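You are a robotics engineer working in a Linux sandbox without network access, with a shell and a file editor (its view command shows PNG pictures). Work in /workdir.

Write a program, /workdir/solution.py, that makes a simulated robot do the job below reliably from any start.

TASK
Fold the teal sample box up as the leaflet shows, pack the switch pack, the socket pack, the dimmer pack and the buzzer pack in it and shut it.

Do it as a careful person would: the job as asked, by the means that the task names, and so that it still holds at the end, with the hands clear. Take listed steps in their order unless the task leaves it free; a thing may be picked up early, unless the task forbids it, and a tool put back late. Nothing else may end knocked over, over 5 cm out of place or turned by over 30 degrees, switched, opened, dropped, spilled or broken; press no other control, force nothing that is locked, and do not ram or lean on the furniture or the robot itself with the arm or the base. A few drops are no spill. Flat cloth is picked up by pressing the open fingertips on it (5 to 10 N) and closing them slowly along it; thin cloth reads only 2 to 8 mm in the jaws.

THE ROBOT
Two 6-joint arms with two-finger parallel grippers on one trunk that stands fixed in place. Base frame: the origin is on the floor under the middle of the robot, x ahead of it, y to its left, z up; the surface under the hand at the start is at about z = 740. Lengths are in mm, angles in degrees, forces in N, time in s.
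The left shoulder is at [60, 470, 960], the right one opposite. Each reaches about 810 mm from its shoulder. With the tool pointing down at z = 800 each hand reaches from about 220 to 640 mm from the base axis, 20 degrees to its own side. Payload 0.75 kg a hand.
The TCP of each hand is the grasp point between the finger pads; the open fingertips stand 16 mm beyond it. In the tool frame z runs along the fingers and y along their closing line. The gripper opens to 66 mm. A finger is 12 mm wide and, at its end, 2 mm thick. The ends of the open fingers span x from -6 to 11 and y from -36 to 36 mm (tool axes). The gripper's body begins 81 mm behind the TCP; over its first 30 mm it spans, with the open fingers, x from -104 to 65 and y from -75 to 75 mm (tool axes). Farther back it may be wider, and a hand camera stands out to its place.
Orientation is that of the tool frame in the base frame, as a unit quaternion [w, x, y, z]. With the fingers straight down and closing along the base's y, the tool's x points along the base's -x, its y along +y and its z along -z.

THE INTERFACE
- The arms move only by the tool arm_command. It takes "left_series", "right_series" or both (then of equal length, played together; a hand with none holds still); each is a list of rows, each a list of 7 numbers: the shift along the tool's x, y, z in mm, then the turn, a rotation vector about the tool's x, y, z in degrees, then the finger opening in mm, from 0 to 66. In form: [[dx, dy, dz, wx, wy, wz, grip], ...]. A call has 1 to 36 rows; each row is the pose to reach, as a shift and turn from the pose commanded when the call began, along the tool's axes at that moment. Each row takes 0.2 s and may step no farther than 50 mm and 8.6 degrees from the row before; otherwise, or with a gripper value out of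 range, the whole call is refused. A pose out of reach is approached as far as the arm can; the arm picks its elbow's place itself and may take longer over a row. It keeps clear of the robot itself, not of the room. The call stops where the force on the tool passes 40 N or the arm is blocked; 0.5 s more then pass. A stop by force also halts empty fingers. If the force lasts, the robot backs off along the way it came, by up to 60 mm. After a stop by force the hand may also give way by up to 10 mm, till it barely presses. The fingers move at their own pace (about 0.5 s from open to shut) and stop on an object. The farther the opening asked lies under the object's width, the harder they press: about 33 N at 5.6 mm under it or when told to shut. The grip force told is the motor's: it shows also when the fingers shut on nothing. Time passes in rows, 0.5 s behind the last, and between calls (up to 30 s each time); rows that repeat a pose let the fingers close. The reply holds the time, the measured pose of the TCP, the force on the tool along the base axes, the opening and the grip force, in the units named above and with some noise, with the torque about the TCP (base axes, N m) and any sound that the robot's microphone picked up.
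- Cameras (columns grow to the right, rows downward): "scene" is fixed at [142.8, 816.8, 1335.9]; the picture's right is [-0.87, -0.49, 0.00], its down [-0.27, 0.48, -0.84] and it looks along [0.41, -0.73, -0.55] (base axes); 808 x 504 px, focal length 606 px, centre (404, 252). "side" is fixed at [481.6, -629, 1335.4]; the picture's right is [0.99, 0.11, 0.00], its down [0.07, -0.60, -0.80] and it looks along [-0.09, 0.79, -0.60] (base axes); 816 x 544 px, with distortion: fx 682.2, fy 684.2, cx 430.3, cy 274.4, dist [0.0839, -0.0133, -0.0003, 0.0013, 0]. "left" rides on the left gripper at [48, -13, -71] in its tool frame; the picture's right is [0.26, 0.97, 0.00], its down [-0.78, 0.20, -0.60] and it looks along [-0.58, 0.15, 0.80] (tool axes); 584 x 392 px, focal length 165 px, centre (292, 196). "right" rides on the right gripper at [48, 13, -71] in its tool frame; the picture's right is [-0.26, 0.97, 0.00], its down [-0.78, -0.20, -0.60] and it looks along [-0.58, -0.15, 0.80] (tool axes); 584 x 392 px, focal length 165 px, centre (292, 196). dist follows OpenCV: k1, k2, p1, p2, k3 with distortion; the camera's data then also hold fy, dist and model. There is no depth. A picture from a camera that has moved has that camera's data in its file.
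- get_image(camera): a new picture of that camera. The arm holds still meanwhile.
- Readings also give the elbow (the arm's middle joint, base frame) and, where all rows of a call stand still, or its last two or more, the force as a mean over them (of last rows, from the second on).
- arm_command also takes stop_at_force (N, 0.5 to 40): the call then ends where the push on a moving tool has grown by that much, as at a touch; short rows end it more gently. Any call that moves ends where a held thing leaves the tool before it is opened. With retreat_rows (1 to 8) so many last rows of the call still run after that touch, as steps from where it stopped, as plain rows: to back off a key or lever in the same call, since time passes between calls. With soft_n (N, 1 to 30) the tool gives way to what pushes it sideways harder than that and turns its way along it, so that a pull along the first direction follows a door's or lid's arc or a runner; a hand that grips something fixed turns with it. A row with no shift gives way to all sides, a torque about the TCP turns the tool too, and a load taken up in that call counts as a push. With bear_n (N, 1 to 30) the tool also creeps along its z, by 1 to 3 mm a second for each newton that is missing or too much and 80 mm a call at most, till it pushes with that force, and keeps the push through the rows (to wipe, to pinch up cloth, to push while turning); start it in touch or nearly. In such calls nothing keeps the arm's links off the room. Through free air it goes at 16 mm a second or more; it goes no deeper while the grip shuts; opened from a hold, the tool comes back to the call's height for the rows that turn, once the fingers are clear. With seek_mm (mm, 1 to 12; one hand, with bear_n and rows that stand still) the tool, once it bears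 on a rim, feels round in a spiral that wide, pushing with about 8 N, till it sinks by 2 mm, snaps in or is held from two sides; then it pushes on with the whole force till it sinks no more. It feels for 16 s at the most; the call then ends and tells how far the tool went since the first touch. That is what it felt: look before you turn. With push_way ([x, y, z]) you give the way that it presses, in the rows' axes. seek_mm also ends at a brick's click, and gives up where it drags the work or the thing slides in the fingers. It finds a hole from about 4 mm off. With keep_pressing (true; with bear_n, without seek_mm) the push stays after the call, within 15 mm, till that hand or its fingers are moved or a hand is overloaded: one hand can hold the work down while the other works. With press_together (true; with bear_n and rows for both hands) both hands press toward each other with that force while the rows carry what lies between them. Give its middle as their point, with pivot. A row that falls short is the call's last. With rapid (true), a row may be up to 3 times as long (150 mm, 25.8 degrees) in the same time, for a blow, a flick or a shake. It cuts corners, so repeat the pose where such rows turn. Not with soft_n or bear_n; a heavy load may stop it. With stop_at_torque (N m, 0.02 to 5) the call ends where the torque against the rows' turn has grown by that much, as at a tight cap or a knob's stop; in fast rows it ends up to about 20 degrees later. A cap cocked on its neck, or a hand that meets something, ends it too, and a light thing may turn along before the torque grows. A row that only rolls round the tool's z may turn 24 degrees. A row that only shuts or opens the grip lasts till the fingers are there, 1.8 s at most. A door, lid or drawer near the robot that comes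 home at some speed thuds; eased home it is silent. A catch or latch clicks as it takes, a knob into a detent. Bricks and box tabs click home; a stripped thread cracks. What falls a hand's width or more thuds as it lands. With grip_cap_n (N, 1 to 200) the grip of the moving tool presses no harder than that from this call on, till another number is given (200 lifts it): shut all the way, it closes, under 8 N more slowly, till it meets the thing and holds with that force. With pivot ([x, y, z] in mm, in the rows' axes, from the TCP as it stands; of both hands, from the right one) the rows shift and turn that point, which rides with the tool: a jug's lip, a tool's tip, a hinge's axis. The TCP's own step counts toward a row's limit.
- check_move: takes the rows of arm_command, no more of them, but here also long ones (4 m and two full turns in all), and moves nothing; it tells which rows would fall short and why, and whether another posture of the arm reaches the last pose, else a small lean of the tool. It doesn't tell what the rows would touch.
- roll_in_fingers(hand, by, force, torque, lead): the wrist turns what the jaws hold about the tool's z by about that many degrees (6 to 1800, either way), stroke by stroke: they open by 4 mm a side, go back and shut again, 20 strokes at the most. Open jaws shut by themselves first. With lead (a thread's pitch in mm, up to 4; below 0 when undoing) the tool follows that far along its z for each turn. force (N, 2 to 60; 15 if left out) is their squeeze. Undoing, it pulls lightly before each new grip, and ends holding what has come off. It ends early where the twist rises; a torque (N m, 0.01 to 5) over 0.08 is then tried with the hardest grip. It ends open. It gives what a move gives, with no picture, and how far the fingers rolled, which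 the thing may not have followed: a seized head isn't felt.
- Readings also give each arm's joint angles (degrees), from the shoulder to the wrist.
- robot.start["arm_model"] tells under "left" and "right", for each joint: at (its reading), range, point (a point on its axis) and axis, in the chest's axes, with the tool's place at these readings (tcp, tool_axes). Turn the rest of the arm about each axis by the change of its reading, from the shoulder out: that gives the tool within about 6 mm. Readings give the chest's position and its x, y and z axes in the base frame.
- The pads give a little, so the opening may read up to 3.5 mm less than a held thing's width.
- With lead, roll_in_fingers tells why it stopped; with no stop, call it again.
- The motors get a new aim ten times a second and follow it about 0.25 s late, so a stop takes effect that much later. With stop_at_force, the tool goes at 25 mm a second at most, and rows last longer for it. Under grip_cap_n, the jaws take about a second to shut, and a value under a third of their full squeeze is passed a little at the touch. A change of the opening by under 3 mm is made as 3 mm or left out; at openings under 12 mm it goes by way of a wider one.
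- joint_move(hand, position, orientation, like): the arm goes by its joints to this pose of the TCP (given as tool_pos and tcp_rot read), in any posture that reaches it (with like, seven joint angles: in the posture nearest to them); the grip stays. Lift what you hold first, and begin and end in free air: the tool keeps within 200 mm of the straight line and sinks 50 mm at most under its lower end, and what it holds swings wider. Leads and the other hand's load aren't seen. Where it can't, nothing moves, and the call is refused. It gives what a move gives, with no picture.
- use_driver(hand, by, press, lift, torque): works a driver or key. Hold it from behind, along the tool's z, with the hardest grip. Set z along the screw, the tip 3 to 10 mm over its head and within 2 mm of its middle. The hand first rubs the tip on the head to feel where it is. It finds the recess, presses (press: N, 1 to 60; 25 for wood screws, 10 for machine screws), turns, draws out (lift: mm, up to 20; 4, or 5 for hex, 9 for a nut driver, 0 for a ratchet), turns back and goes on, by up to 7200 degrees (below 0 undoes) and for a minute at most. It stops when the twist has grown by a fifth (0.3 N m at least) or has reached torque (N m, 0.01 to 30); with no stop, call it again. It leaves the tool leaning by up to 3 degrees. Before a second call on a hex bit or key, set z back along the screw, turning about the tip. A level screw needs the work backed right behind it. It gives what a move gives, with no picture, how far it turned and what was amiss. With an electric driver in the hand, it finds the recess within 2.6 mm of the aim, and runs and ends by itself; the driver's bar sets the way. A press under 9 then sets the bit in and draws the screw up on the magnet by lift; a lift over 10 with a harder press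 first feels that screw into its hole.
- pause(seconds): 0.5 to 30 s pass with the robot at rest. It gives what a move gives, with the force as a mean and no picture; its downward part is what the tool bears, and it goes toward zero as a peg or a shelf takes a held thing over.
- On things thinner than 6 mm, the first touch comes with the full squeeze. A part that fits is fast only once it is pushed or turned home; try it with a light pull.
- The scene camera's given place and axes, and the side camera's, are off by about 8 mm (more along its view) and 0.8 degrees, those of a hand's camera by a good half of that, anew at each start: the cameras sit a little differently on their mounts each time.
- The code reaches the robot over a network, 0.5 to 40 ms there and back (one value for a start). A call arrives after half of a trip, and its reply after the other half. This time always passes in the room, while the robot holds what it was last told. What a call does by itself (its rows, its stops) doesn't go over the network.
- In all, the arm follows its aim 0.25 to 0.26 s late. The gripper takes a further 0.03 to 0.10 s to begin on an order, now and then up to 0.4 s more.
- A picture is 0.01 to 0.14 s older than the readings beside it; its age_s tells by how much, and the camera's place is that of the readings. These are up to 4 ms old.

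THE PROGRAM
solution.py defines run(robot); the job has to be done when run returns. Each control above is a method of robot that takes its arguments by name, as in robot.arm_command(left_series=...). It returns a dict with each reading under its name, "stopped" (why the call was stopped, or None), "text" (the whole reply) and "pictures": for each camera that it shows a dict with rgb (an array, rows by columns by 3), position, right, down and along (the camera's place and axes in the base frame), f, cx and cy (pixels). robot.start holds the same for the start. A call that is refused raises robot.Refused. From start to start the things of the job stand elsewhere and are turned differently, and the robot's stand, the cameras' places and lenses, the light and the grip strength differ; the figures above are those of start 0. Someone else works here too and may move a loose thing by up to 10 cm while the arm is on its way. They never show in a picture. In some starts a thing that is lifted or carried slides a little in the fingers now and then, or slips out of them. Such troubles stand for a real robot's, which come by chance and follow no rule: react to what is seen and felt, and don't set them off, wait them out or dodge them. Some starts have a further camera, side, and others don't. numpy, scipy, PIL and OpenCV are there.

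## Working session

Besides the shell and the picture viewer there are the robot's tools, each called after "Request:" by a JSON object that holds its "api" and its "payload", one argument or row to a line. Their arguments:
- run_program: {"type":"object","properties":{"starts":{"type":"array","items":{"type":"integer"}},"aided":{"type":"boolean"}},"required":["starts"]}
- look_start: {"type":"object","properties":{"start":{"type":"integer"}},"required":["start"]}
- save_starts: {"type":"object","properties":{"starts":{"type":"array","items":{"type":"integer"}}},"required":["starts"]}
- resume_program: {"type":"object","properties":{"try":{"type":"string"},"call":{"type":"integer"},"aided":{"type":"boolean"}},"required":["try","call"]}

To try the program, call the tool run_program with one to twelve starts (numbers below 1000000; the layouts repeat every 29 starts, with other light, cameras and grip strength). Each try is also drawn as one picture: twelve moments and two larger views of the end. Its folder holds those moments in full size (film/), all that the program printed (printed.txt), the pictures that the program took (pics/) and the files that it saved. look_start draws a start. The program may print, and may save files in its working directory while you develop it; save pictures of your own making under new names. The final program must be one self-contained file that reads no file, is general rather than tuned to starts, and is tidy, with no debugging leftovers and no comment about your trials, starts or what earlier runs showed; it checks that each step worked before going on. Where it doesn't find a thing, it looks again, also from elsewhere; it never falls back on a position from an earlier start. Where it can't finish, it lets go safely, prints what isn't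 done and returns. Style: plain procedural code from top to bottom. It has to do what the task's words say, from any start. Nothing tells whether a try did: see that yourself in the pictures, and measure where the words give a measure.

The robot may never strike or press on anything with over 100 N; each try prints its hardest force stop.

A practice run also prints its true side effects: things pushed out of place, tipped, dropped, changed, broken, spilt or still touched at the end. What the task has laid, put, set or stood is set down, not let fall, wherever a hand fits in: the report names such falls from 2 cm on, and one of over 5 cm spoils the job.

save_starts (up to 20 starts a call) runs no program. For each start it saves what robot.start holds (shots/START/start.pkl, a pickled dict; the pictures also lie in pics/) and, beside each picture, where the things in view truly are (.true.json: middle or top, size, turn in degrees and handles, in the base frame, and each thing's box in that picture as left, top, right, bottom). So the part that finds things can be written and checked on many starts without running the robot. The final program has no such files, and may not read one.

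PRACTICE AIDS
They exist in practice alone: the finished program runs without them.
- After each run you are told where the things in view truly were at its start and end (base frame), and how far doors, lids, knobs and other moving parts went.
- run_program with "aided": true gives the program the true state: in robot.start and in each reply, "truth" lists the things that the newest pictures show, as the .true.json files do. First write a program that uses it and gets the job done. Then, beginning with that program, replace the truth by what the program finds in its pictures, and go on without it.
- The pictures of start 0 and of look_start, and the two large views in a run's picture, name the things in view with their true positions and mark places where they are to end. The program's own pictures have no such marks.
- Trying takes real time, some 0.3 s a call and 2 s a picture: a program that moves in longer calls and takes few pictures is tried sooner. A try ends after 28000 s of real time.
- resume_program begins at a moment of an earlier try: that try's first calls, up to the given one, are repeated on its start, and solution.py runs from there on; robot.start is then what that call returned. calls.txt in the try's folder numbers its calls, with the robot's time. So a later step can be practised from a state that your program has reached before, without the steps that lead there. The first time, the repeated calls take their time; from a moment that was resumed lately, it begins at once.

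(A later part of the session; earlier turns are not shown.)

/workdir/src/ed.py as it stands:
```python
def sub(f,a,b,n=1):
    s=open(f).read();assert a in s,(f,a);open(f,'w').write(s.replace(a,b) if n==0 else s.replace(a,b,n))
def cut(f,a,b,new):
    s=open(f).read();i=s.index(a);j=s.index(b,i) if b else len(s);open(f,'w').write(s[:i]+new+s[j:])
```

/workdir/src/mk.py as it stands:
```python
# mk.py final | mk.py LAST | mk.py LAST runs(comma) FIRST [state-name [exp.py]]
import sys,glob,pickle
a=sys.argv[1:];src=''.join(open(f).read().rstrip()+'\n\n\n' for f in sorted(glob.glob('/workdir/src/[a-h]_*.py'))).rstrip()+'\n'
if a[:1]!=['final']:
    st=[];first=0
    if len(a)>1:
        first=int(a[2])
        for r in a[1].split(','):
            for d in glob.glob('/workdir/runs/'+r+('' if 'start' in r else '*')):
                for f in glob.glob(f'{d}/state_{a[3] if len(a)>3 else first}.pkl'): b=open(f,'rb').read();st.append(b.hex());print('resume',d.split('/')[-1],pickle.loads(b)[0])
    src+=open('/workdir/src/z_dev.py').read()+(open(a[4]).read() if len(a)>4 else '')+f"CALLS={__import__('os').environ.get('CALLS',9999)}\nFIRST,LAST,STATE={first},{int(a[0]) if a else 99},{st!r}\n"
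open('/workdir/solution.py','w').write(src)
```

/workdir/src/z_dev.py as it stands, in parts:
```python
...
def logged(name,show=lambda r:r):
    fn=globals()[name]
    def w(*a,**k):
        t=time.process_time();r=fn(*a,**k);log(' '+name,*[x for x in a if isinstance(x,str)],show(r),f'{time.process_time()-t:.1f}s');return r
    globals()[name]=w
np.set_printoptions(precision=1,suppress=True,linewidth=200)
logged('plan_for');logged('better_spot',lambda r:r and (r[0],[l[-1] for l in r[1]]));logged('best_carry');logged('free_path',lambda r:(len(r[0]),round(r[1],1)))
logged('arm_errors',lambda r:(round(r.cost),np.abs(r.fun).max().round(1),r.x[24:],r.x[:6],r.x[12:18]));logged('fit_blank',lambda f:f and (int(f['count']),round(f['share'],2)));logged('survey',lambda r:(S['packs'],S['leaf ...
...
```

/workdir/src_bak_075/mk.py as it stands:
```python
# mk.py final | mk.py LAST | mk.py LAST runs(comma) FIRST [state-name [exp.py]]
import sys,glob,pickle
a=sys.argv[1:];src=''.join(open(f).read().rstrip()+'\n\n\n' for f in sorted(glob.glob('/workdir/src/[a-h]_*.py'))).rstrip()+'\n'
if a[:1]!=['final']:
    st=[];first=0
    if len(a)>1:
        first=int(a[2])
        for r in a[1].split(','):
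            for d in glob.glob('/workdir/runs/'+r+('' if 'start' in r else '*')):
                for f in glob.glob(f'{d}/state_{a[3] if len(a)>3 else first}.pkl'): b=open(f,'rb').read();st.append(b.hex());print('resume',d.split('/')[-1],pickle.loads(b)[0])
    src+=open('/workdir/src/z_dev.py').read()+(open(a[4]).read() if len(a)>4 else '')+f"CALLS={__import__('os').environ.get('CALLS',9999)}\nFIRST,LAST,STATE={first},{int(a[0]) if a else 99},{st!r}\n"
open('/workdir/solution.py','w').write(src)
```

```bash
cd /workdir/src; python3 - <<'EOF'
from ed import *
sub('z_dev.py',"logged('plan_for');","logged('plan_for');logged('is_allowed');logged('seat_way');logged('back_off');logged('start_afresh');")
EOF
python3 mk.py 13; python3 -c "import ast;ast.parse(open('/workdir/solution.py').read())"; cp -r /workdir/src /workdir/src_bak_082
```

```text
(no output)
```

Request:
{"api": "run_program", "payload": {
  "starts": [1157,1186,1215,1159,1188,1217,1156,1134,1144,1154,1140,1139],
  "aided": true
}}

```text
start 1157: the program ran to its end; ended at 1062 s after 627 calls; force stops 0; side effects: none; picture: runs/082_start1157/film.png
truly, at the start (base frame, mm): teal sample box middle [510.0, 190.0, 741.0], turned -4.0 degrees; switch pack middle [366.0, -48.0, 755.0], turned 116.0 degrees; teal sample box inside top [510.0, 191.0, 743.0], turned -4.0 degrees; socket pack middle [613.0, -98.0, 755.0], turned -72.0 degrees; dimmer pack middle [457.0, -281.0, 755.0], turned 162.0 degrees; buzzer pack middle [557.0, -176.0, 755.0], turned -8.0 degrees; teal sample box inner wall middle [500.0, 39.0, 741.0], turned to -0.0 degrees (shut 90.0, open 0.0); teal sample box left front ear middle [395.0, 102.0, 741.0], turned to -0.0 degrees (shut 90.0, open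 0.0); teal sample box wall top middle [502.0, 67.0, 741.0], turned to -0.0 degrees (shut 90.0, open 0.0); teal sample box left side middle [401.0, 197.0, 741.0], turned to -0.0 degrees (shut 90.0, open 0.0); teal sample box front wall middle [504.0, 96.0, 741.0], turned to -0.0 degrees (shut 90.0, open 0.0); teal sample box left back ear middle [407.0, 290.0, 741.0], turned to 0.0 degrees (shut 90.0, open 0.0); teal sample box right front ear middle [612.0, 88.0, 741.0], turned to -0.0 degrees (shut 90.0, open 0.0); teal sample box back wall middle [516.0, 284.0, 741.0], turned to -0.0 degrees (shut 90.0, open 0.0)
truly, at the end (base frame, mm): teal sample box middle [441.0, 119.0, 742.0], turned 30.0 degrees; switch pack middle [366.0, -48.0, 755.0], turned 116.0 degrees; teal sample box inside top [440.0, 121.0, 743.0], turned 30.0 degrees; socket pack middle [613.0, -98.0, 755.0], turned -72.0 degrees; dimmer pack middle [457.0, -281.0, 755.0], turned 162.0 degrees; buzzer pack middle [557.0, -176.0, 755.0], turned -8.0 degrees; teal sample box lid flap middle [308.0, 351.0, 741.0], turned to 0.0 degrees (shut 90.0, open 0.0); teal sample box lid middle [350.0, 278.0, 742.0], turned to -0.0 degrees (shut 90.0, open 0.0); teal sample box left lid wing middle [263.0, 232.0, 742.0], turned to 0.0 degrees (shut 90.0, open 0.0); teal sample box right lid wing middle [434.0, 330.0, 742.0], turned to 0.0 degrees (shut 90.0, open 0.0); teal sample box left back ear middle [355.0, 147.0, 771.0], turned to 86.7 degrees (shut 90.0, open 0.0); teal sample box back wall middle [394.0, 201.0, 742.0], turned to 0.0 degrees (shut 90.0, open 0.0); teal sample box right back ear middle [459.0, 208.0, 770.0], turned to 84.8 degrees (shut 90.0, open 0.0); teal sample box left side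 middle [364.0, 75.0, 766.0], turned to 79.6 degrees (shut 90.0, open 0.0); teal sample box right side middle [517.0, 163.0, 766.0], turned to 82.0 degrees (shut 90.0, open 0.0); teal sample box left front ear middle [423.0, 30.0, 771.0], turned to 84.5 degrees (shut 90.0, open 0.0)
truly, parts that move: teal sample box inner wall turns from 90 (shut) to 0 (open) degrees: -0 at the start, -0 to 120.5 on the way, 55 at the end; teal sample box left front ear turns from 90 (shut) to 0 (open) degrees: -0 at the start, -11.7 to 155.3 on the way, 84.5 at the end; teal sample box wall top turns from 90 (shut) to 0 (open) degrees: -0 at the start, -0.1 to 15.2 on the way, 2.5 at the end; teal sample box left side turns from 90 (shut) to 0 (open) degrees: -0 at the start, -0 to 140.7 on the way, 79.6 at the end; teal sample box front wall turns from 90 (shut) to 0 (open) degrees: -0 at the start, -15.6 to 21.3 on the way, 4.2 at the end; teal sample box left back ear turns from 90 (shut) to 0 (open) degrees: 0 at the start, -11.6 to 158.7 on the way, 86.7 at the end; teal sample box right front ear turns from 90 (shut) to 0 (open) degrees: -0 at the start, -20.9 to 155.2 on the way, 84.3 at the end; teal sample box back wall turns from 90 (shut) to 0 (open) degrees: -0 at the start, -0.7 to 1.7 on the way, 0 at the end
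0:23/77s 1:217/344s 2:231/377s 3:250/416s 4:268/461s 5:278/489s Trouble: the front wall's tabs do not click home.
Trouble: the front wall's tabs do not click home.
Trouble: the front wall's tabs do not click home.
Not done: roll the front wall over; fold the back wall up; fold the lid's wings and flap; put the switch pack in; put the socket pack in; put the dimmer pack in; put the buzzer pack in; shut the lid.
cpu 122 LS=80 RS=82 LF=84 LB=87 RB=85 BW=0 LID=-0 LW=0 RW=0 FL=0

start 1186: the program ran to its end; ended at 1263 s after 806 calls; force stops 0; side effects: none; picture: runs/082_start1186/film.png
truly, at the start (base frame, mm): teal sample box middle [510.0, 190.0, 741.0], turned -4.0 degrees; switch pack middle [366.0, -48.0, 755.0], turned 116.0 degrees; teal sample box inside top [510.0, 191.0, 743.0], turned -4.0 degrees; socket pack middle [613.0, -98.0, 755.0], turned -72.0 degrees; dimmer pack middle [457.0, -281.0, 755.0], turned 162.0 degrees; buzzer pack middle [557.0, -176.0, 755.0], turned -8.0 degrees; teal sample box left side middle [401.0, 197.0, 741.0], turned to -0.0 degrees (shut 90.0, open 0.0); teal sample box left back ear middle [407.0, 290.0, 741.0], turned to 0.0 degrees (shut 90.0, open 0.0); teal sample box left front ear middle [395.0, 102.0, 741.0], turned to -0.0 degrees (shut 90.0, open 0.0); teal sample box back wall middle [516.0, 284.0, 741.0], turned to -0.0 degrees (shut 90.0, open 0.0); teal sample box front wall middle [504.0, 96.0, 741.0], turned to -0.0 degrees (shut 90.0, open 0.0); teal sample box wall top middle [502.0, 67.0, 741.0], turned to -0.0 degrees (shut 90.0, open 0.0); teal sample box left lid wing middle [423.0, 382.0, 741.0], turned to 0.0 degrees (shut 90.0, open 0.0); teal sample box inner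 wall middle [500.0, 39.0, 741.0], turned to -0.0 degrees (shut 90.0, open 0.0); teal sample box lid middle [521.0, 373.0, 741.0], turned to -0.0 degrees (shut 90.0, open 0.0); teal sample box right side middle [619.0, 183.0, 741.0], turned to -0.0 degrees (shut 90.0, open 0.0)
truly, at the end (base frame, mm): teal sample box middle [439.0, 142.0, 741.0], turned 12.0 degrees; switch pack middle [472.0, 182.0, 758.0], turned -170.0 degrees; teal sample box inside top [439.0, 144.0, 743.0], turned 12.0 degrees; socket pack middle [399.0, 165.0, 758.0], turned 13.0 degrees; dimmer pack middle [405.0, 119.0, 758.0], turned -169.0 degrees; buzzer pack middle [473.0, 135.0, 758.0], turned 11.0 degrees; teal sample box left back ear middle [370.0, 194.0, 767.0], turned to 89.6 degrees (shut 90.0, open 0.0); teal sample box back wall middle [424.0, 210.0, 767.0], turned to 90.0 degrees (shut 90.0, open 0.0); teal sample box right back ear middle [480.0, 218.0, 767.0], turned to 89.6 degrees (shut 90.0, open 0.0); teal sample box lid middle [438.0, 147.0, 789.0], turned to 92.0 degrees (shut 90.0, open 0.0); teal sample box left lid wing middle [362.0, 128.0, 771.0], turned to 95.5 degrees (shut 90.0, open 0.0); teal sample box left side middle [357.0, 124.0, 767.0], turned to 89.4 degrees (shut 90.0, open 0.0); teal sample box right lid wing middle [514.0, 161.0, 771.0], turned to 96.3 degrees (shut 90.0, open 0.0); teal sample box right side middle [521.0, 160.0, 767.0], turned to 89.4 degrees (shut 90.0, open 0.0); teal sample box wall top middle [453.0, 77.0, 792.0], turned to 88.1 degrees (shut 90.0, open 0.0); teal sample box left front ear middle [399.0, 66.0, 767.0], turned to 89.6 degrees (shut 90.0, open 0.0)
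truly, parts that move: teal sample box left side turns from 90 (shut) to 0 (open) degrees: -0 at the start, -0 to 142.2 on the way, 89.4 at the end; teal sample box left back ear turns from 90 (shut) to 0 (open) degrees: 0 at the start, -15.9 to 159.2 on the way, 89.6 at the end; teal sample box left front ear turns from 90 (shut) to 0 (open) degrees: -0 at the start, -15.9 to 148.2 on the way, 89.6 at the end; teal sample box back wall turns from 90 (shut) to 0 (open) degrees: -0 at the start, -0.8 to 90.6 on the way, 90 at the end; teal sample box front wall turns from 90 (shut) to 0 (open) degrees: -0 at the start, -6.4 to 90.6 on the way, 89.4 at the end; teal sample box wall top turns from 90 (shut) to 0 (open) degrees: -0 at the start, -0.2 to 89.7 on the way, 88.1 at the end; teal sample box left lid wing turns from 90 (shut) to 0 (open) degrees: 0 at the start, 0 to 172 on the way, 95.5 at the end; teal sample box inner wall turns from 90 (shut) to 0 (open) degrees: -0 at the start, -0 to 126.8 on the way, 91 at the end
0:25/82s 1:211/338s 2:241/399s 3:269/459s 4:279/486s 5:296/531s 6:427/715s 7:461/767s 8:625/995s 9:662/1048s 10:705/1110s 11:738/1152s 12:775/1206s 13:804/1257s cpu 72 LS=89 RS=89 LF=90 LB=90 RB=90 WT=88 BW=90 LID=92 LW=96 RW=96

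start 1215: the program ran to its end; ended at 1213 s after 755 calls; force stops 3, the hardest at 40 N; side effects: none; picture: runs/082_start1215/film.png
truly, at the start (base frame, mm): teal sample box middle [510.0, 190.0, 741.0], turned -4.0 degrees; switch pack middle [366.0, -48.0, 755.0], turned 116.0 degrees; teal sample box inside top [510.0, 191.0, 743.0], turned -4.0 degrees; socket pack middle [613.0, -98.0, 755.0], turned -72.0 degrees; dimmer pack middle [457.0, -281.0, 755.0], turned 162.0 degrees; buzzer pack middle [557.0, -176.0, 755.0], turned -8.0 degrees; teal sample box left front ear middle [395.0, 102.0, 741.0], turned to -0.0 degrees (shut 90.0, open 0.0); teal sample box left side middle [401.0, 197.0, 741.0], turned to -0.0 degrees (shut 90.0, open 0.0); teal sample box front wall middle [504.0, 96.0, 741.0], turned to -0.0 degrees (shut 90.0, open 0.0); teal sample box wall top middle [502.0, 67.0, 741.0], turned to -0.0 degrees (shut 90.0, open 0.0); teal sample box left back ear middle [407.0, 290.0, 741.0], turned to 0.0 degrees (shut 90.0, open 0.0); teal sample box inner wall middle [500.0, 39.0, 741.0], turned to -0.0 degrees (shut 90.0, open 0.0); teal sample box back wall middle [516.0, 284.0, 741.0], turned to -0.0 degrees (shut 90.0, open 0.0); teal sample box left lid wing middle [423.0, 382.0, 741.0], turned to 0.0 degrees (shut 90.0, open 0.0); teal sample box right front ear middle [612.0, 88.0, 741.0], turned to -0.0 degrees (shut 90.0, open 0.0); teal sample box right side middle [619.0, 183.0, 741.0], turned to -0.0 degrees (shut 90.0, open 0.0)
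truly, at the end (base frame, mm): teal sample box middle [440.0, 133.0, 741.0], turned 16.0 degrees; switch pack middle [463.0, 181.0, 758.0], turned -163.0 degrees; teal sample box inside top [440.0, 134.0, 743.0], turned 16.0 degrees; socket pack middle [395.0, 160.0, 758.0], turned 16.0 degrees; dimmer pack middle [411.0, 107.0, 758.0], turned -164.0 degrees; buzzer pack middle [479.0, 129.0, 758.0], turned 16.0 degrees; teal sample box left back ear middle [368.0, 180.0, 767.0], turned to 89.6 degrees (shut 90.0, open 0.0); teal sample box back wall middle [421.0, 199.0, 767.0], turned to 89.9 degrees (shut 90.0, open 0.0); teal sample box right back ear middle [476.0, 212.0, 767.0], turned to 89.6 degrees (shut 90.0, open 0.0); teal sample box lid middle [439.0, 138.0, 788.0], turned to 93.0 degrees (shut 90.0, open 0.0); teal sample box left lid wing middle [364.0, 114.0, 769.0], turned to 93.6 degrees (shut 90.0, open 0.0); teal sample box left side middle [359.0, 109.0, 767.0], turned to 89.5 degrees (shut 90.0, open 0.0); teal sample box right lid wing middle [514.0, 157.0, 769.0], turned to 97.1 degrees (shut 90.0, open 0.0); teal sample box right side middle [521.0, 156.0, 767.0], turned to 89.5 degrees (shut 90.0, open 0.0); teal sample box wall top middle [459.0, 69.0, 792.0], turned to 89.4 degrees (shut 90.0, open 0.0); teal sample box left front ear middle [406.0, 54.0, 767.0], turned to 89.6 degrees (shut 90.0, open 0.0)
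truly, parts that move: teal sample box left front ear turns from 90 (shut) to 0 (open) degrees: -0 at the start, -13.3 to 154.2 on the way, 89.6 at the end; teal sample box left side turns from 90 (shut) to 0 (open) degrees: -0 at the start, -0 to 141.6 on the way, 89.5 at the end; teal sample box front wall turns from 90 (shut) to 0 (open) degrees: -0 at the start, -11.4 to 90.6 on the way, 89.4 at the end; teal sample box wall top turns from 90 (shut) to 0 (open) degrees: -0 at the start, -0.2 to 90 on the way, 89.4 at the end; teal sample box left back ear turns from 90 (shut) to 0 (open) degrees: 0 at the start, -13.3 to 159.3 on the way, 89.6 at the end; teal sample box inner wall turns from 90 (shut) to 0 (open) degrees: -0 at the start, -0 to 127.7 on the way, 89.8 at the end; teal sample box back wall turns from 90 (shut) to 0 (open) degrees: -0 at the start, -1 to 90.5 on the way, 89.9 at the end; teal sample box left lid wing turns from 90 (shut) to 0 (open) degrees: 0 at the start, 0 to 172 on the way, 93.6 at the end
0:24/84s 1:214/349s 2:230/383s 3:258/448s 4:275/493s 5:287/522s 6:406/698s 7:437/748s 8:589/975s 9:624/1020s 10:658/1066s 11:691/1110s 12:725/1155s 13:753/1206s cpu 84 LS=90 RS=90 LF=90 LB=90 RB=90 WT=89 BW=90 LID=93 LW=94 RW=97

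start 1159: the program ran to its end; ended at 1350 s after 834 calls; force stops 0; side effects: none; picture: runs/082_start1159/film.png
truly, at the start (base frame, mm): teal sample box middle [268.0, 348.0, 741.0], turned 33.0 degrees; switch pack middle [439.0, -90.0, 755.0], turned 28.0 degrees; teal sample box inside top [267.0, 350.0, 743.0], turned 33.0 degrees; socket pack middle [281.0, 77.0, 755.0], turned 102.0 degrees; dimmer pack middle [451.0, 100.0, 755.0], turned -33.0 degrees; buzzer pack middle [533.0, 56.0, 755.0], turned -78.0 degrees; teal sample box front wall middle [320.0, 270.0, 741.0], turned to -0.0 degrees (shut 90.0, open 0.0); teal sample box wall top middle [336.0, 246.0, 741.0], turned to -0.0 degrees (shut 90.0, open 0.0); teal sample box right front ear middle [412.0, 329.0, 741.0], turned to -0.0 degrees (shut 90.0, open 0.0); teal sample box inner wall middle [351.0, 222.0, 741.0], turned to -0.0 degrees (shut 90.0, open 0.0); teal sample box right side middle [359.0, 408.0, 741.0], turned to -0.0 degrees (shut 90.0, open 0.0); teal sample box left front ear middle [229.0, 209.0, 741.0], turned to -0.0 degrees (shut 90.0, open 0.0); leaflet middle [454.0, 534.0, 873.0], turned -53.0 degrees; teal sample box left side middle [177.0, 288.0, 741.0], turned to -0.0 degrees (shut 90.0, open 0.0); teal sample box back wall middle [216.0, 427.0, 741.0], turned to -0.0 degrees (shut 90.0, open 0.0); teal sample box right back ear middle [308.0, 487.0, 741.0], turned to 0.0 degrees (shut 90.0, open 0.0)
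truly, at the end (base frame, mm): teal sample box middle [333.0, -12.0, 741.0], turned -14.0 degrees; switch pack middle [377.0, 12.0, 758.0], turned -14.0 degrees; teal sample box inside top [334.0, -10.0, 743.0], turned -14.0 degrees; socket pack middle [309.0, 32.0, 758.0], turned 166.0 degrees; dimmer pack middle [294.0, -20.0, 758.0], turned -15.0 degrees; buzzer pack middle [363.0, -38.0, 758.0], turned -15.0 degrees; leaflet middle [454.0, 534.0, 873.0], turned -53.0 degrees; teal sample box wall top middle [317.0, -76.0, 792.0], turned to 89.9 degrees (shut 90.0, open 0.0); teal sample box right front ear middle [370.0, -89.0, 767.0], turned to 89.6 degrees (shut 90.0, open 0.0); teal sample box front wall middle [316.0, -79.0, 767.0], turned to 89.4 degrees (shut 90.0, open 0.0); teal sample box inner wall middle [318.0, -72.0, 767.0], turned to 89.3 degrees (shut 90.0, open 0.0); teal sample box lid flap middle [319.0, -68.0, 764.0], turned to 87.1 degrees (shut 90.0, open 0.0); teal sample box left back ear middle [295.0, 66.0, 767.0], turned to 89.6 degrees (shut 90.0, open 0.0); teal sample box left front ear middle [264.0, -62.0, 767.0], turned to 89.6 degrees (shut 90.0, open 0.0); teal sample box back wall middle [350.0, 55.0, 767.0], turned to 90.0 degrees (shut 90.0, open 0.0); teal sample box right back ear middle [404.0, 39.0, 767.0], turned to 89.6 degrees (shut 90.0, open 0.0)
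truly, parts that move: teal sample box front wall turns from 90 (shut) to 0 (open) degrees: -0 at the start, -7.4 to 91.4 on the way, 89.4 at the end; teal sample box wall top turns from 90 (shut) to 0 (open) degrees: -0 at the start, -0.2 to 91.2 on the way, 89.9 at the end; teal sample box right front ear turns from 90 (shut) to 0 (open) degrees: -0 at the start, -15 to 153.2 on the way, 89.6 at the end; teal sample box inner wall turns from 90 (shut) to 0 (open) degrees: -0 at the start, -0 to 126.2 on the way, 89.3 at the end; teal sample box right side turns from 90 (shut) to 0 (open) degrees: -0 at the start, -0 to 141.1 on the way, 89.1 at the end; teal sample box left front ear turns from 90 (shut) to 0 (open) degrees: -0 at the start, -10.6 to 154.1 on the way, 89.6 at the end; teal sample box left side turns from 90 (shut) to 0 (open) degrees: -0 at the start, -0 to 140.1 on the way, 89.5 at the end; teal sample box back wall turns from 90 (shut) to 0 (open) degrees: -0 at the start, -5.7 to 90.6 on the way, 90 at the end
0:14/49s 1:263/414s 2:278/450s 3:297/488s 4:314/535s 5:332/582s 6:482/821s 7:529/900s 8:676/1118s 9:722/1183s 10:738/1207s 11:780/1258s 12:800/1288s 13:832/1343s cpu 74 LF=90 RF=90 LB=90 RB=90 FW=89 WT=90 IW=89 BW=90 FL=87

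start 1188: the program ran to its end; ended at 1918 s after 1258 calls; force stops 3, the hardest at 41 N; side effects: none; picture: runs/082_start1188/film.png
truly, at the start (base frame, mm): teal sample box middle [268.0, 348.0, 741.0], turned 33.0 degrees; switch pack middle [439.0, -90.0, 755.0], turned 27.0 degrees; teal sample box inside top [267.0, 350.0, 743.0], turned 33.0 degrees; socket pack middle [281.0, 77.0, 755.0], turned 102.0 degrees; dimmer pack middle [451.0, 100.0, 755.0], turned -33.0 degrees; buzzer pack middle [533.0, 56.0, 755.0], turned -78.0 degrees; teal sample box right front ear middle [412.0, 329.0, 741.0], turned to -0.0 degrees (shut 90.0, open 0.0); teal sample box front wall middle [320.0, 269.0, 741.0], turned to -0.0 degrees (shut 90.0, open 0.0); teal sample box wall top middle [336.0, 246.0, 741.0], turned to -0.0 degrees (shut 90.0, open 0.0); teal sample box right side middle [360.0, 408.0, 741.0], turned to -0.0 degrees (shut 90.0, open 0.0); teal sample box inner wall middle [351.0, 222.0, 741.0], turned to -0.0 degrees (shut 90.0, open 0.0); leaflet middle [454.0, 534.0, 873.0], turned -53.0 degrees; teal sample box right back ear middle [308.0, 486.0, 741.0], turned to 0.0 degrees (shut 90.0, open 0.0); teal sample box left front ear middle [229.0, 209.0, 741.0], turned to -0.0 degrees (shut 90.0, open 0.0); teal sample box back wall middle [216.0, 427.0, 741.0], turned to -0.0 degrees (shut 90.0, open 0.0); teal sample box left side middle [177.0, 288.0, 741.0], turned to -0.0 degrees (shut 90.0, open 0.0)
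truly, at the end (base frame, mm): teal sample box middle [359.0, 75.0, 741.0], turned 3.0 degrees; switch pack middle [318.0, 52.0, 758.0], turned 4.0 degrees; teal sample box inside top [358.0, 77.0, 743.0], turned 3.0 degrees; socket pack middle [315.0, 107.0, 758.0], turned -178.0 degrees; dimmer pack middle [388.0, 115.0, 758.0], turned 3.0 degrees; buzzer pack middle [392.0, 58.0, 758.0], turned -177.0 degrees; teal sample box lid flap middle [356.0, 124.0, 919.0], turned to 22.8 degrees (shut 90.0, open 0.0); teal sample box lid middle [354.0, 156.0, 842.0], turned to 55.0 degrees (shut 90.0, open 0.0); teal sample box left lid wing middle [275.0, 132.0, 840.0], turned to 87.7 degrees (shut 90.0, open 0.0); teal sample box right lid wing middle [433.0, 141.0, 840.0], turned to 94.2 degrees (shut 90.0, open 0.0); leaflet middle [454.0, 534.0, 873.0], turned -53.0 degrees; teal sample box back wall middle [354.0, 159.0, 761.0], turned to 52.1 degrees (shut 90.0, open 0.0); teal sample box left back ear middle [298.0, 139.0, 767.0], turned to 86.5 degrees (shut 90.0, open 0.0); teal sample box right back ear middle [411.0, 145.0, 767.0], turned to 88.1 degrees (shut 90.0, open 0.0); teal sample box left side middle [274.0, 70.0, 767.0], turned to 89.1 degrees (shut 90.0, open 0.0); teal sample box right side middle [443.0, 80.0, 767.0], turned to 89.1 degrees (shut 90.0, open 0.0)
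truly, parts that move: teal sample box right front ear turns from 90 (shut) to 0 (open) degrees: -0 at the start, -11 to 151.5 on the way, 89.6 at the end; teal sample box front wall turns from 90 (shut) to 0 (open) degrees: -0 at the start, -6.9 to 90.7 on the way, 89.4 at the end; teal sample box wall top turns from 90 (shut) to 0 (open) degrees: -0 at the start, -0.4 to 93.9 on the way, 86 at the end; teal sample box right side turns from 90 (shut) to 0 (open) degrees: -0 at the start, -0 to 142.7 on the way, 89.1 at the end; teal sample box inner wall turns from 90 (shut) to 0 (open) degrees: -0 at the start, -0 to 137.8 on the way, 93.2 at the end; teal sample box right back ear turns from 90 (shut) to 0 (open) degrees: 0 at the start, -11 to 157.9 on the way, 88.1 at the end; teal sample box left front ear turns from 90 (shut) to 0 (open) degrees: -0 at the start, -13.2 to 155.3 on the way, 89.6 at the end; teal sample box back wall turns from 90 (shut) to 0 (open) degrees: -0 at the start, -2.5 to 90.7 on the way, 52.1 at the end
0:17/58s 1:377/565s 2:396/608s 3:432/675s 4:452/716s 5:471/763s 6:591/936s 7:625/989s 8:808/1228s 9:850/1285s 10:883/1321s 11:916/1360s 12:942/1388s Trouble: the lid does not stay shut.
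13:1256/1911s cpu 94 LS=89 RS=89 LB=86 RB=88 BW=52 LID=55 LW=88 RW=94 FL=23

start 1217: the program ran to its end; ended at 1508 s after 920 calls; force stops 2, the hardest at 40 N; side effects: none; picture: runs/082_start1217/film.png
truly, at the start (base frame, mm): teal sample box middle [268.0, 348.0, 741.0], turned 33.0 degrees; switch pack middle [439.0, -90.0, 755.0], turned 27.0 degrees; teal sample box inside top [267.0, 350.0, 743.0], turned 33.0 degrees; socket pack middle [281.0, 77.0, 755.0], turned 102.0 degrees; dimmer pack middle [451.0, 100.0, 755.0], turned -33.0 degrees; buzzer pack middle [533.0, 56.0, 755.0], turned -78.0 degrees; teal sample box right side middle [360.0, 408.0, 741.0], turned to -0.0 degrees (shut 90.0, open 0.0); leaflet middle [454.0, 534.0, 873.0], turned -53.0 degrees; teal sample box front wall middle [320.0, 269.0, 741.0], turned to -0.0 degrees (shut 90.0, open 0.0); teal sample box right front ear middle [412.0, 329.0, 741.0], turned to -0.0 degrees (shut 90.0, open 0.0); teal sample box wall top middle [336.0, 246.0, 741.0], turned to -0.0 degrees (shut 90.0, open 0.0); teal sample box back wall middle [216.0, 427.0, 741.0], turned to -0.0 degrees (shut 90.0, open 0.0); teal sample box right back ear middle [308.0, 486.0, 741.0], turned to 0.0 degrees (shut 90.0, open 0.0); teal sample box inner wall middle [351.0, 222.0, 741.0], turned to -0.0 degrees (shut 90.0, open 0.0); teal sample box left side middle [177.0, 288.0, 741.0], turned to -0.0 degrees (shut 90.0, open 0.0); teal sample box left front ear middle [229.0, 209.0, 741.0], turned to -0.0 degrees (shut 90.0, open 0.0)
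truly, at the end (base frame, mm): teal sample box middle [331.0, -2.0, 741.0], turned -18.0 degrees; switch pack middle [305.0, 43.0, 758.0], turned -18.0 degrees; teal sample box inside top [331.0, 0.0, 743.0], turned -18.0 degrees; socket pack middle [288.0, -8.0, 758.0], turned 161.0 degrees; dimmer pack middle [371.0, 21.0, 758.0], turned -19.0 degrees; buzzer pack middle [355.0, -30.0, 758.0], turned -19.0 degrees; leaflet middle [454.0, 534.0, 873.0], turned -53.0 degrees; teal sample box wall top middle [310.0, -64.0, 792.0], turned to 89.1 degrees (shut 90.0, open 0.0); teal sample box front wall middle [309.0, -68.0, 767.0], turned to 89.4 degrees (shut 90.0, open 0.0); teal sample box inner wall middle [311.0, -61.0, 767.0], turned to 90.1 degrees (shut 90.0, open 0.0); teal sample box back wall middle [353.0, 64.0, 767.0], turned to 90.0 degrees (shut 90.0, open 0.0); teal sample box lid flap middle [312.0, -57.0, 764.0], turned to 87.2 degrees (shut 90.0, open 0.0); teal sample box left front ear middle [258.0, -47.0, 767.0], turned to 89.6 degrees (shut 90.0, open 0.0); teal sample box left lid wing middle [256.0, 26.0, 769.0], turned to 89.8 degrees (shut 90.0, open 0.0); teal sample box left side middle [251.0, 25.0, 767.0], turned to 89.5 degrees (shut 90.0, open 0.0); teal sample box lid middle [332.0, 3.0, 788.0], turned to 93.0 degrees (shut 90.0, open 0.0)
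truly, parts that move: teal sample box right side turns from 90 (shut) to 0 (open) degrees: -0 at the start, -0 to 141.5 on the way, 89.5 at the end; teal sample box front wall turns from 90 (shut) to 0 (open) degrees: -0 at the start, -6.4 to 91.5 on the way, 89.4 at the end; teal sample box right front ear turns from 90 (shut) to 0 (open) degrees: -0 at the start, -13.5 to 153.1 on the way, 89.6 at the end; teal sample box wall top turns from 90 (shut) to 0 (open) degrees: -0 at the start, -0.2 to 91.4 on the way, 89.1 at the end; teal sample box back wall turns from 90 (shut) to 0 (open) degrees: -0 at the start, -6.3 to 90.5 on the way, 90 at the end; teal sample box right back ear turns from 90 (shut) to 0 (open) degrees: 0 at the start, -13.5 to 157.4 on the way, 89.6 at the end; teal sample box inner wall turns from 90 (shut) to 0 (open) degrees: -0 at the start, -0 to 127.8 on the way, 90.1 at the end; teal sample box left side turns from 90 (shut) to 0 (open) degrees: -0 at the start, -0 to 141.1 on the way, 89.5 at the end
0:17/61s 1:289/458s 2:304/495s 3:324/535s 4:342/583s 5:359/630s 6:485/819s 7:533/906s 8:775/1296s 9:793/1321s 10:838/1387s 11:869/1424s 12:886/1448s 13:918/1501s cpu 108 LF=90 LB=90 RB=90 FW=89 WT=89 IW=90 BW=90 LW=90 FL=87

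start 1156: the program ran to its end; ended at 1296 s after 800 calls; force stops 1, the hardest at 40 N; side effects: none; picture: runs/082_start1156/film.png
truly, at the start (base frame, mm): teal sample box middle [345.0, 157.0, 741.0], turned 48.0 degrees; switch pack middle [575.0, -242.0, 755.0], turned -52.0 degrees; teal sample box inside top [344.0, 158.0, 743.0], turned 48.0 degrees; socket pack middle [451.0, -154.0, 755.0], turned 45.0 degrees; dimmer pack middle [622.0, -74.0, 755.0], turned -81.0 degrees; buzzer pack middle [622.0, 56.0, 755.0], turned 130.0 degrees; teal sample box left front ear middle [343.0, 13.0, 741.0], turned to -0.0 degrees (shut 90.0, open 0.0); teal sample box back wall middle [275.0, 220.0, 741.0], turned to -0.0 degrees (shut 90.0, open 0.0); teal sample box left side middle [272.0, 76.0, 741.0], turned to -0.0 degrees (shut 90.0, open 0.0); teal sample box front wall middle [415.0, 94.0, 741.0], turned to -0.0 degrees (shut 90.0, open 0.0); teal sample box left back ear middle [203.0, 139.0, 741.0], turned to 0.0 degrees (shut 90.0, open 0.0); teal sample box right side middle [418.0, 239.0, 741.0], turned to -0.0 degrees (shut 90.0, open 0.0); teal sample box wall top middle [436.0, 75.0, 741.0], turned to -0.0 degrees (shut 90.0, open 0.0); teal sample box right back ear middle [348.0, 301.0, 741.0], turned to 0.0 degrees (shut 90.0, open 0.0); teal sample box lid middle [209.0, 280.0, 741.0], turned to -0.0 degrees (shut 90.0, open 0.0); teal sample box inner wall middle [457.0, 57.0, 741.0], turned to -0.0 degrees (shut 90.0, open 0.0)
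truly, at the end (base frame, mm): teal sample box middle [344.0, -2.0, 741.0], turned -2.0 degrees; switch pack middle [309.0, 31.0, 758.0], turned -2.0 degrees; teal sample box inside top [344.0, -1.0, 743.0], turned -2.0 degrees; socket pack middle [306.0, -19.0, 758.0], turned -4.0 degrees; dimmer pack middle [375.0, -24.0, 758.0], turned -1.0 degrees; buzzer pack middle [377.0, 32.0, 758.0], turned -2.0 degrees; leaflet middle [531.0, 371.0, 873.0], turned -40.0 degrees; teal sample box wall top middle [342.0, -68.0, 792.0], turned to 87.4 degrees (shut 90.0, open 0.0); teal sample box front wall middle [341.0, -72.0, 767.0], turned to 89.4 degrees (shut 90.0, open 0.0); teal sample box left front ear middle [287.0, -66.0, 767.0], turned to 89.6 degrees (shut 90.0, open 0.0); teal sample box inner wall middle [342.0, -65.0, 767.0], turned to 91.7 degrees (shut 90.0, open 0.0); teal sample box left back ear middle [291.0, 66.0, 767.0], turned to 89.6 degrees (shut 90.0, open 0.0); teal sample box back wall middle [347.0, 67.0, 767.0], turned to 90.0 degrees (shut 90.0, open 0.0); teal sample box right front ear middle [396.0, -70.0, 767.0], turned to 89.6 degrees (shut 90.0, open 0.0); teal sample box right back ear middle [403.0, 61.0, 767.0], turned to 89.6 degrees (shut 90.0, open 0.0); teal sample box lid middle [344.0, 3.0, 789.0], turned to 92.4 degrees (shut 90.0, open 0.0)
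truly, parts that move: teal sample box left front ear turns from 90 (shut) to 0 (open) degrees: -0 at the start, -9.2 to 153 on the way, 89.6 at the end; teal sample box back wall turns from 90 (shut) to 0 (open) degrees: -0 at the start, -5.1 to 90.6 on the way, 90 at the end; teal sample box left side turns from 90 (shut) to 0 (open) degrees: -0 at the start, -0 to 139.7 on the way, 89.4 at the end; teal sample box front wall turns from 90 (shut) to 0 (open) degrees: -0 at the start, -6.1 to 90.6 on the way, 89.4 at the end; teal sample box left back ear turns from 90 (shut) to 0 (open) degrees: 0 at the start, -9.2 to 157 on the way, 89.6 at the end; teal sample box right side turns from 90 (shut) to 0 (open) degrees: -0 at the start, -0 to 142 on the way, 89 at the end; teal sample box wall top turns from 90 (shut) to 0 (open) degrees: -0 at the start, -0.2 to 90.4 on the way, 87.4 at the end; teal sample box right back ear turns from 90 (shut) to 0 (open) degrees: 0 at the start, -15.1 to 156.2 on the way, 89.6 at the end
0:29/96s 1:223/350s 2:238/386s 3:286/484s 4:309/538s 5:332/596s 6:459/765s 7:494/829s 8:643/1050s 9:684/1110s 10:704/1142s 11:738/1196s 12:768/1236s 13:798/1289s cpu 72 LF=90 RF=90 LB=90 RB=90 FW=89 WT=87 IW=92 BW=90 FL=88

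start 1134: the program ran to its end; ended at 1230 s after 767 calls; force stops 1, the hardest at 40 N; side effects: none; picture: runs/082_start1134/film.png
truly, at the start (base frame, mm): teal sample box middle [336.0, 114.0, 741.0], turned 71.0 degrees; switch pack middle [441.0, -99.0, 755.0], turned -171.0 degrees; teal sample box inside top [335.0, 115.0, 743.0], turned 71.0 degrees; socket pack middle [588.0, -69.0, 755.0], turned -77.0 degrees; dimmer pack middle [621.0, -182.0, 755.0], turned 55.0 degrees; buzzer pack middle [629.0, 58.0, 755.0], turned 75.0 degrees; teal sample box back wall middle [247.0, 144.0, 741.0], turned to -0.0 degrees (shut 90.0, open 0.0); teal sample box right side middle [371.0, 218.0, 741.0], turned to -0.0 degrees (shut 90.0, open 0.0); teal sample box front wall middle [426.0, 84.0, 741.0], turned to -0.0 degrees (shut 90.0, open 0.0); teal sample box right back ear middle [283.0, 247.0, 741.0], turned to 0.0 degrees (shut 90.0, open 0.0); teal sample box left front ear middle [391.0, -20.0, 741.0], turned to -0.0 degrees (shut 90.0, open 0.0); teal sample box left side middle [301.0, 11.0, 741.0], turned to -0.0 degrees (shut 90.0, open 0.0); teal sample box wall top middle [453.0, 75.0, 741.0], turned to -0.0 degrees (shut 90.0, open 0.0); teal sample box right front ear middle [461.0, 187.0, 741.0], turned to -0.0 degrees (shut 90.0, open 0.0); teal sample box left back ear middle [213.0, 41.0, 741.0], turned to 0.0 degrees (shut 90.0, open 0.0); teal sample box inner wall middle [479.0, 66.0, 741.0], turned to -0.0 degrees (shut 90.0, open 0.0)
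truly, at the end (base frame, mm): teal sample box middle [347.0, -25.0, 741.0], turned 0.0 degrees; switch pack middle [310.0, -47.0, 758.0], turned 180.0 degrees; teal sample box inside top [347.0, -23.0, 743.0], turned 0.0 degrees; socket pack middle [311.0, 5.0, 758.0], turned 0.0 degrees; dimmer pack middle [378.0, -47.0, 758.0], turned 1.0 degrees; buzzer pack middle [380.0, 10.0, 758.0], turned -180.0 degrees; leaflet middle [527.0, 352.0, 873.0], turned -36.0 degrees; teal sample box wall top middle [348.0, -91.0, 792.0], turned to 87.3 degrees (shut 90.0, open 0.0); teal sample box left front ear middle [293.0, -91.0, 767.0], turned to 89.6 degrees (shut 90.0, open 0.0); teal sample box front wall middle [348.0, -94.0, 767.0], turned to 89.4 degrees (shut 90.0, open 0.0); teal sample box inner wall middle [348.0, -87.0, 767.0], turned to 91.9 degrees (shut 90.0, open 0.0); teal sample box right front ear middle [403.0, -91.0, 767.0], turned to 89.6 degrees (shut 90.0, open 0.0); teal sample box back wall middle [347.0, 44.0, 767.0], turned to 89.9 degrees (shut 90.0, open 0.0); teal sample box left back ear middle [291.0, 40.0, 767.0], turned to 89.6 degrees (shut 90.0, open 0.0); teal sample box right back ear middle [403.0, 41.0, 767.0], turned to 89.6 degrees (shut 90.0, open 0.0); teal sample box lid middle [347.0, -20.0, 788.0], turned to 93.0 degrees (shut 90.0, open 0.0)
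truly, parts that move: teal sample box back wall turns from 90 (shut) to 0 (open) degrees: -0 at the start, -12.1 to 90.6 on the way, 89.9 at the end; teal sample box right side turns from 90 (shut) to 0 (open) degrees: -0 at the start, -0 to 141.1 on the way, 89.5 at the end; teal sample box front wall turns from 90 (shut) to 0 (open) degrees: -0 at the start, -7.2 to 90.6 on the way, 89.4 at the end; teal sample box right back ear turns from 90 (shut) to 0 (open) degrees: 0 at the start, -13.3 to 156.3 on the way, 89.6 at the end; teal sample box left front ear turns from 90 (shut) to 0 (open) degrees: -0 at the start, -15.3 to 146.8 on the way, 89.6 at the end; teal sample box left side turns from 90 (shut) to 0 (open) degrees: -0 at the start, -0 to 142 on the way, 89.5 at the end; teal sample box wall top turns from 90 (shut) to 0 (open) degrees: -0 at the start, -0.2 to 90.5 on the way, 87.3 at the end; teal sample box right front ear turns from 90 (shut) to 0 (open) degrees: -0 at the start, -13.3 to 149 on the way, 89.6 at the end
0:30/101s 1:211/340s 2:234/392s 3:258/445s 4:307/542s 5:317/571s 6:416/714s 7:452/778s 8:608/996s 9:637/1037s 10:668/1074s 11:702/1112s 12:734/1169s 13:765/1222s cpu 70 LF=90 RF=90 LB=90 RB=90 FW=89 WT=87 IW=92 BW=90 LID=93

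start 1144: the program ran to its end; ended at 1383 s after 918 calls; force stops 2, the hardest at 40 N; side effects: none; picture: runs/082_start1144/film.png
truly, at the start (base frame, mm): teal sample box middle [321.0, 156.0, 741.0], turned 18.0 degrees; switch pack middle [470.0, -73.0, 755.0], turned 93.0 degrees; teal sample box inside top [320.0, 158.0, 743.0], turned 18.0 degrees; socket pack middle [594.0, 129.0, 755.0], turned 79.0 degrees; dimmer pack middle [521.0, 12.0, 755.0], turned -125.0 degrees; buzzer pack middle [675.0, -152.0, 755.0], turned -156.0 degrees; teal sample box inner wall middle [368.0, 14.0, 741.0], turned to 0.0 degrees (shut 90.0, open 0.0); teal sample box wall top middle [359.0, 40.0, 741.0], turned to -0.0 degrees (shut 90.0, open 0.0); teal sample box left front ear middle [247.0, 32.0, 741.0], turned to -0.0 degrees (shut 90.0, open 0.0); teal sample box front wall middle [350.0, 67.0, 741.0], turned to -0.0 degrees (shut 90.0, open 0.0); teal sample box back wall middle [291.0, 246.0, 741.0], turned to -0.0 degrees (shut 90.0, open 0.0); teal sample box right back ear middle [395.0, 280.0, 741.0], turned to 0.0 degrees (shut 90.0, open 0.0); teal sample box right side middle [424.0, 191.0, 741.0], turned to -0.0 degrees (shut 90.0, open 0.0); teal sample box right lid wing middle [355.0, 364.0, 741.0], turned to 0.0 degrees (shut 90.0, open 0.0); teal sample box lid middle [263.0, 330.0, 741.0], turned to -0.0 degrees (shut 90.0, open 0.0); leaflet middle [504.0, 434.0, 873.0], turned -61.0 degrees
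truly, at the end (base frame, mm): teal sample box middle [367.0, 89.0, 741.0], turned -8.0 degrees; switch pack middle [329.0, 75.0, 758.0], turned 172.0 degrees; teal sample box inside top [367.0, 91.0, 743.0], turned -8.0 degrees; socket pack middle [408.0, 120.0, 758.0], turned -7.0 degrees; dimmer pack middle [398.0, 69.0, 758.0], turned -7.0 degrees; buzzer pack middle [338.0, 128.0, 758.0], turned 173.0 degrees; teal sample box left back ear middle [320.0, 162.0, 767.0], turned to 89.6 degrees (shut 90.0, open 0.0); teal sample box back wall middle [376.0, 157.0, 767.0], turned to 90.0 degrees (shut 90.0, open 0.0); leaflet middle [543.0, 445.0, 873.0], turned -54.0 degrees; teal sample box lid middle [368.0, 94.0, 791.0], turned to 90.9 degrees (shut 90.0, open 0.0); teal sample box right back ear middle [432.0, 147.0, 767.0], turned to 89.6 degrees (shut 90.0, open 0.0); teal sample box left side middle [283.0, 101.0, 767.0], turned to 89.2 degrees (shut 90.0, open 0.0); teal sample box right lid wing middle [444.0, 81.0, 772.0], turned to 96.2 degrees (shut 90.0, open 0.0); teal sample box right side middle [450.0, 77.0, 767.0], turned to 89.2 degrees (shut 90.0, open 0.0); teal sample box wall top middle [358.0, 24.0, 792.0], turned to 88.7 degrees (shut 90.0, open 0.0); teal sample box left front ear middle [303.0, 31.0, 767.0], turned to 89.6 degrees (shut 90.0, open 0.0)
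truly, parts that move: teal sample box inner wall turns from 90 (shut) to 0 (open) degrees: 0 at the start, -0.1 to 127.6 on the way, 90.5 at the end; teal sample box wall top turns from 90 (shut) to 0 (open) degrees: -0 at the start, -0.2 to 90.7 on the way, 88.7 at the end; teal sample box left front ear turns from 90 (shut) to 0 (open) degrees: -0 at the start, -16.2 to 150.5 on the way, 89.6 at the end; teal sample box front wall turns from 90 (shut) to 0 (open) degrees: -0 at the start, -2.5 to 91.5 on the way, 89.4 at the end; teal sample box back wall turns from 90 (shut) to 0 (open) degrees: -0 at the start, -11.3 to 90.6 on the way, 90 at the end; teal sample box right back ear turns from 90 (shut) to 0 (open) degrees: 0 at the start, -15.2 to 159 on the way, 89.6 at the end; teal sample box right side turns from 90 (shut) to 0 (open) degrees: -0 at the start, -0 to 142.6 on the way, 89.2 at the end; teal sample box right lid wing turns from 90 (shut) to 0 (open) degrees: 0 at the start, 0 to 172 on the way, 96.2 at the end
0:28/94s 1:266/408s 2:293/467s 3:321/524s 4:339/562s 5:351/591s 6:463/748s 7:532/842s 8:779/1185s 9:799/1210s 10:820/1237s 11:856/1285s 12:889/1331s 13:916/1376s cpu 79 LS=89 RS=89 LB=90 RB=90 WT=89 BW=90 LID=91 LW=92 RW=96

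start 1154: the program ran to its end; ended at 1131 s after 726 calls; force stops 8, the hardest at 40 N; side effects: none; picture: runs/082_start1154/film.png
truly, at the start (base frame, mm): teal sample box middle [444.0, 230.0, 741.0], turned -27.0 degrees; switch pack middle [374.0, -64.0, 755.0], turned -113.0 degrees; teal sample box inside top [445.0, 231.0, 743.0], turned -27.0 degrees; socket pack middle [371.0, -225.0, 755.0], turned -79.0 degrees; dimmer pack middle [532.0, 7.0, 755.0], turned -112.0 degrees; buzzer pack middle [552.0, -121.0, 755.0], turned 151.0 degrees; teal sample box left front ear middle [304.0, 196.0, 741.0], turned to -0.0 degrees (shut 90.0, open 0.0); teal sample box left side middle [347.0, 280.0, 741.0], turned to -0.0 degrees (shut 90.0, open 0.0); teal sample box front wall middle [401.0, 146.0, 741.0], turned to -0.0 degrees (shut 90.0, open 0.0); teal sample box wall top middle [388.0, 121.0, 741.0], turned to -0.0 degrees (shut 90.0, open 0.0); teal sample box inner wall middle [375.0, 96.0, 741.0], turned to -0.0 degrees (shut 90.0, open 0.0); teal sample box left back ear middle [391.0, 363.0, 741.0], turned to 0.0 degrees (shut 90.0, open 0.0); teal sample box back wall middle [488.0, 314.0, 741.0], turned to -0.0 degrees (shut 90.0, open 0.0); teal sample box right front ear middle [497.0, 95.0, 741.0], turned to -0.0 degrees (shut 90.0, open 0.0); teal sample box right side middle [541.0, 180.0, 741.0], turned to -0.0 degrees (shut 90.0, open 0.0); teal sample box right back ear middle [584.0, 263.0, 741.0], turned to 0.0 degrees (shut 90.0, open 0.0)
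truly, at the end (base frame, mm): teal sample box middle [430.0, 157.0, 741.0], turned 14.0 degrees; switch pack middle [400.0, 131.0, 758.0], turned -165.0 degrees; teal sample box inside top [429.0, 159.0, 743.0], turned 14.0 degrees; socket pack middle [454.0, 202.0, 758.0], turned 14.0 degrees; dimmer pack middle [387.0, 182.0, 758.0], turned -166.0 degrees; buzzer pack middle [467.0, 148.0, 758.0], turned -166.0 degrees; teal sample box left back ear middle [359.0, 207.0, 767.0], turned to 89.6 degrees (shut 90.0, open 0.0); teal sample box back wall middle [413.0, 224.0, 767.0], turned to 89.7 degrees (shut 90.0, open 0.0); teal sample box lid middle [428.0, 162.0, 788.0], turned to 93.2 degrees (shut 90.0, open 0.0); teal sample box right back ear middle [468.0, 235.0, 767.0], turned to 89.6 degrees (shut 90.0, open 0.0); teal sample box left lid wing middle [353.0, 141.0, 769.0], turned to 93.8 degrees (shut 90.0, open 0.0); teal sample box left side middle [348.0, 137.0, 767.0], turned to 89.5 degrees (shut 90.0, open 0.0); teal sample box right lid wing middle [504.0, 179.0, 769.0], turned to 96.6 degrees (shut 90.0, open 0.0); teal sample box right side middle [511.0, 178.0, 767.0], turned to 89.5 degrees (shut 90.0, open 0.0); teal sample box wall top middle [446.0, 93.0, 792.0], turned to 88.9 degrees (shut 90.0, open 0.0); teal sample box left front ear middle [392.0, 80.0, 767.0], turned to 89.6 degrees (shut 90.0, open 0.0)
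truly, parts that move: teal sample box left front ear turns from 90 (shut) to 0 (open) degrees: -0 at the start, -9.3 to 148.9 on the way, 89.6 at the end; teal sample box left side turns from 90 (shut) to 0 (open) degrees: -0 at the start, -0 to 139.6 on the way, 89.5 at the end; teal sample box front wall turns from 90 (shut) to 0 (open) degrees: -0 at the start, -4.1 to 94.1 on the way, 89.4 at the end; teal sample box wall top turns from 90 (shut) to 0 (open) degrees: -0 at the start, -0.1 to 94.4 on the way, 88.9 at the end; teal sample box inner wall turns from 90 (shut) to 0 (open) degrees: -0 at the start, -0 to 121 on the way, 90.3 at the end; teal sample box left back ear turns from 90 (shut) to 0 (open) degrees: 0 at the start, -9.3 to 158.9 on the way, 89.6 at the end; teal sample box back wall turns from 90 (shut) to 0 (open) degrees: -0 at the start, -1 to 90.6 on the way, 89.7 at the end; teal sample box right front ear turns from 90 (shut) to 0 (open) degrees: -0 at the start, -9.5 to 152.3 on the way, 89.6 at the end
0:26/79s 1:188/292s 2:212/352s 3:241/410s 4:252/438s 5:263/466s 6:381/634s 7:412/683s 8:563/897s 9:582/917s 10:619/977s 11:662/1032s 12:696/1075s 13:724/1125s cpu 55 LS=90 RS=90 LF=90 LB=90 RB=90 WT=89 BW=90 LID=93 LW=94 RW=97

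start 1140: the program ran to its end; ended at 1308 s after 832 calls; force stops 4, the hardest at 53 N; side effects: none; picture: runs/082_start1140/film.png
truly, at the start (base frame, mm): teal sample box middle [494.0, 318.0, 741.0], turned 178.0 degrees; switch pack middle [457.0, -37.0, 755.0], turned -46.0 degrees; teal sample box inside top [494.0, 316.0, 743.0], turned 178.0 degrees; socket pack middle [640.0, -75.0, 755.0], turned 27.0 degrees; dimmer pack middle [366.0, -108.0, 755.0], turned -159.0 degrees; buzzer pack middle [349.0, -202.0, 755.0], turned -120.0 degrees; teal sample box lid flap middle [483.0, 50.0, 741.0], turned to 0.0 degrees (shut 90.0, open 0.0); teal sample box right back ear middle [382.0, 229.0, 741.0], turned to 0.0 degrees (shut 90.0, open 0.0); teal sample box right lid wing middle [388.0, 136.0, 741.0], turned to 0.0 degrees (shut 90.0, open 0.0); teal sample box right side middle [385.0, 322.0, 741.0], turned to -0.0 degrees (shut 90.0, open 0.0); teal sample box lid middle [487.0, 135.0, 741.0], turned to -0.0 degrees (shut 90.0, open 0.0); teal sample box back wall middle [490.0, 224.0, 741.0], turned to -0.0 degrees (shut 90.0, open 0.0); teal sample box right front ear middle [389.0, 417.0, 741.0], turned to -0.0 degrees (shut 90.0, open 0.0); teal sample box left lid wing middle [585.0, 127.0, 741.0], turned to 0.0 degrees (shut 90.0, open 0.0); teal sample box left back ear middle [599.0, 219.0, 741.0], turned to 0.0 degrees (shut 90.0, open 0.0); teal sample box front wall middle [498.0, 412.0, 741.0], turned to -0.0 degrees (shut 90.0, open 0.0)
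truly, at the end (base frame, mm): teal sample box middle [436.0, 149.0, 741.0], turned 9.0 degrees; switch pack middle [463.0, 193.0, 758.0], turned 9.0 degrees; teal sample box inside top [436.0, 151.0, 743.0], turned 9.0 degrees; socket pack middle [397.0, 126.0, 758.0], turned -166.0 degrees; dimmer pack middle [470.0, 137.0, 758.0], turned -171.0 degrees; buzzer pack middle [394.0, 178.0, 758.0], turned 8.0 degrees; teal sample box left back ear middle [370.0, 205.0, 767.0], turned to 89.6 degrees (shut 90.0, open 0.0); teal sample box back wall middle [425.0, 218.0, 767.0], turned to 87.6 degrees (shut 90.0, open 0.0); teal sample box left lid wing middle [358.0, 141.0, 771.0], turned to 94.0 degrees (shut 90.0, open 0.0); teal sample box lid middle [435.0, 156.0, 790.0], turned to 94.1 degrees (shut 90.0, open 0.0); teal sample box left side middle [353.0, 136.0, 767.0], turned to 89.5 degrees (shut 90.0, open 0.0); teal sample box right back ear middle [481.0, 223.0, 767.0], turned to 89.6 degrees (shut 90.0, open 0.0); teal sample box right lid wing middle [512.0, 166.0, 771.0], turned to 96.7 degrees (shut 90.0, open 0.0); teal sample box wall top middle [446.0, 84.0, 792.0], turned to 88.8 degrees (shut 90.0, open 0.0); teal sample box left front ear middle [392.0, 75.0, 767.0], turned to 89.6 degrees (shut 90.0, open 0.0); teal sample box right side middle [519.0, 162.0, 767.0], turned to 89.5 degrees (shut 90.0, open 0.0)
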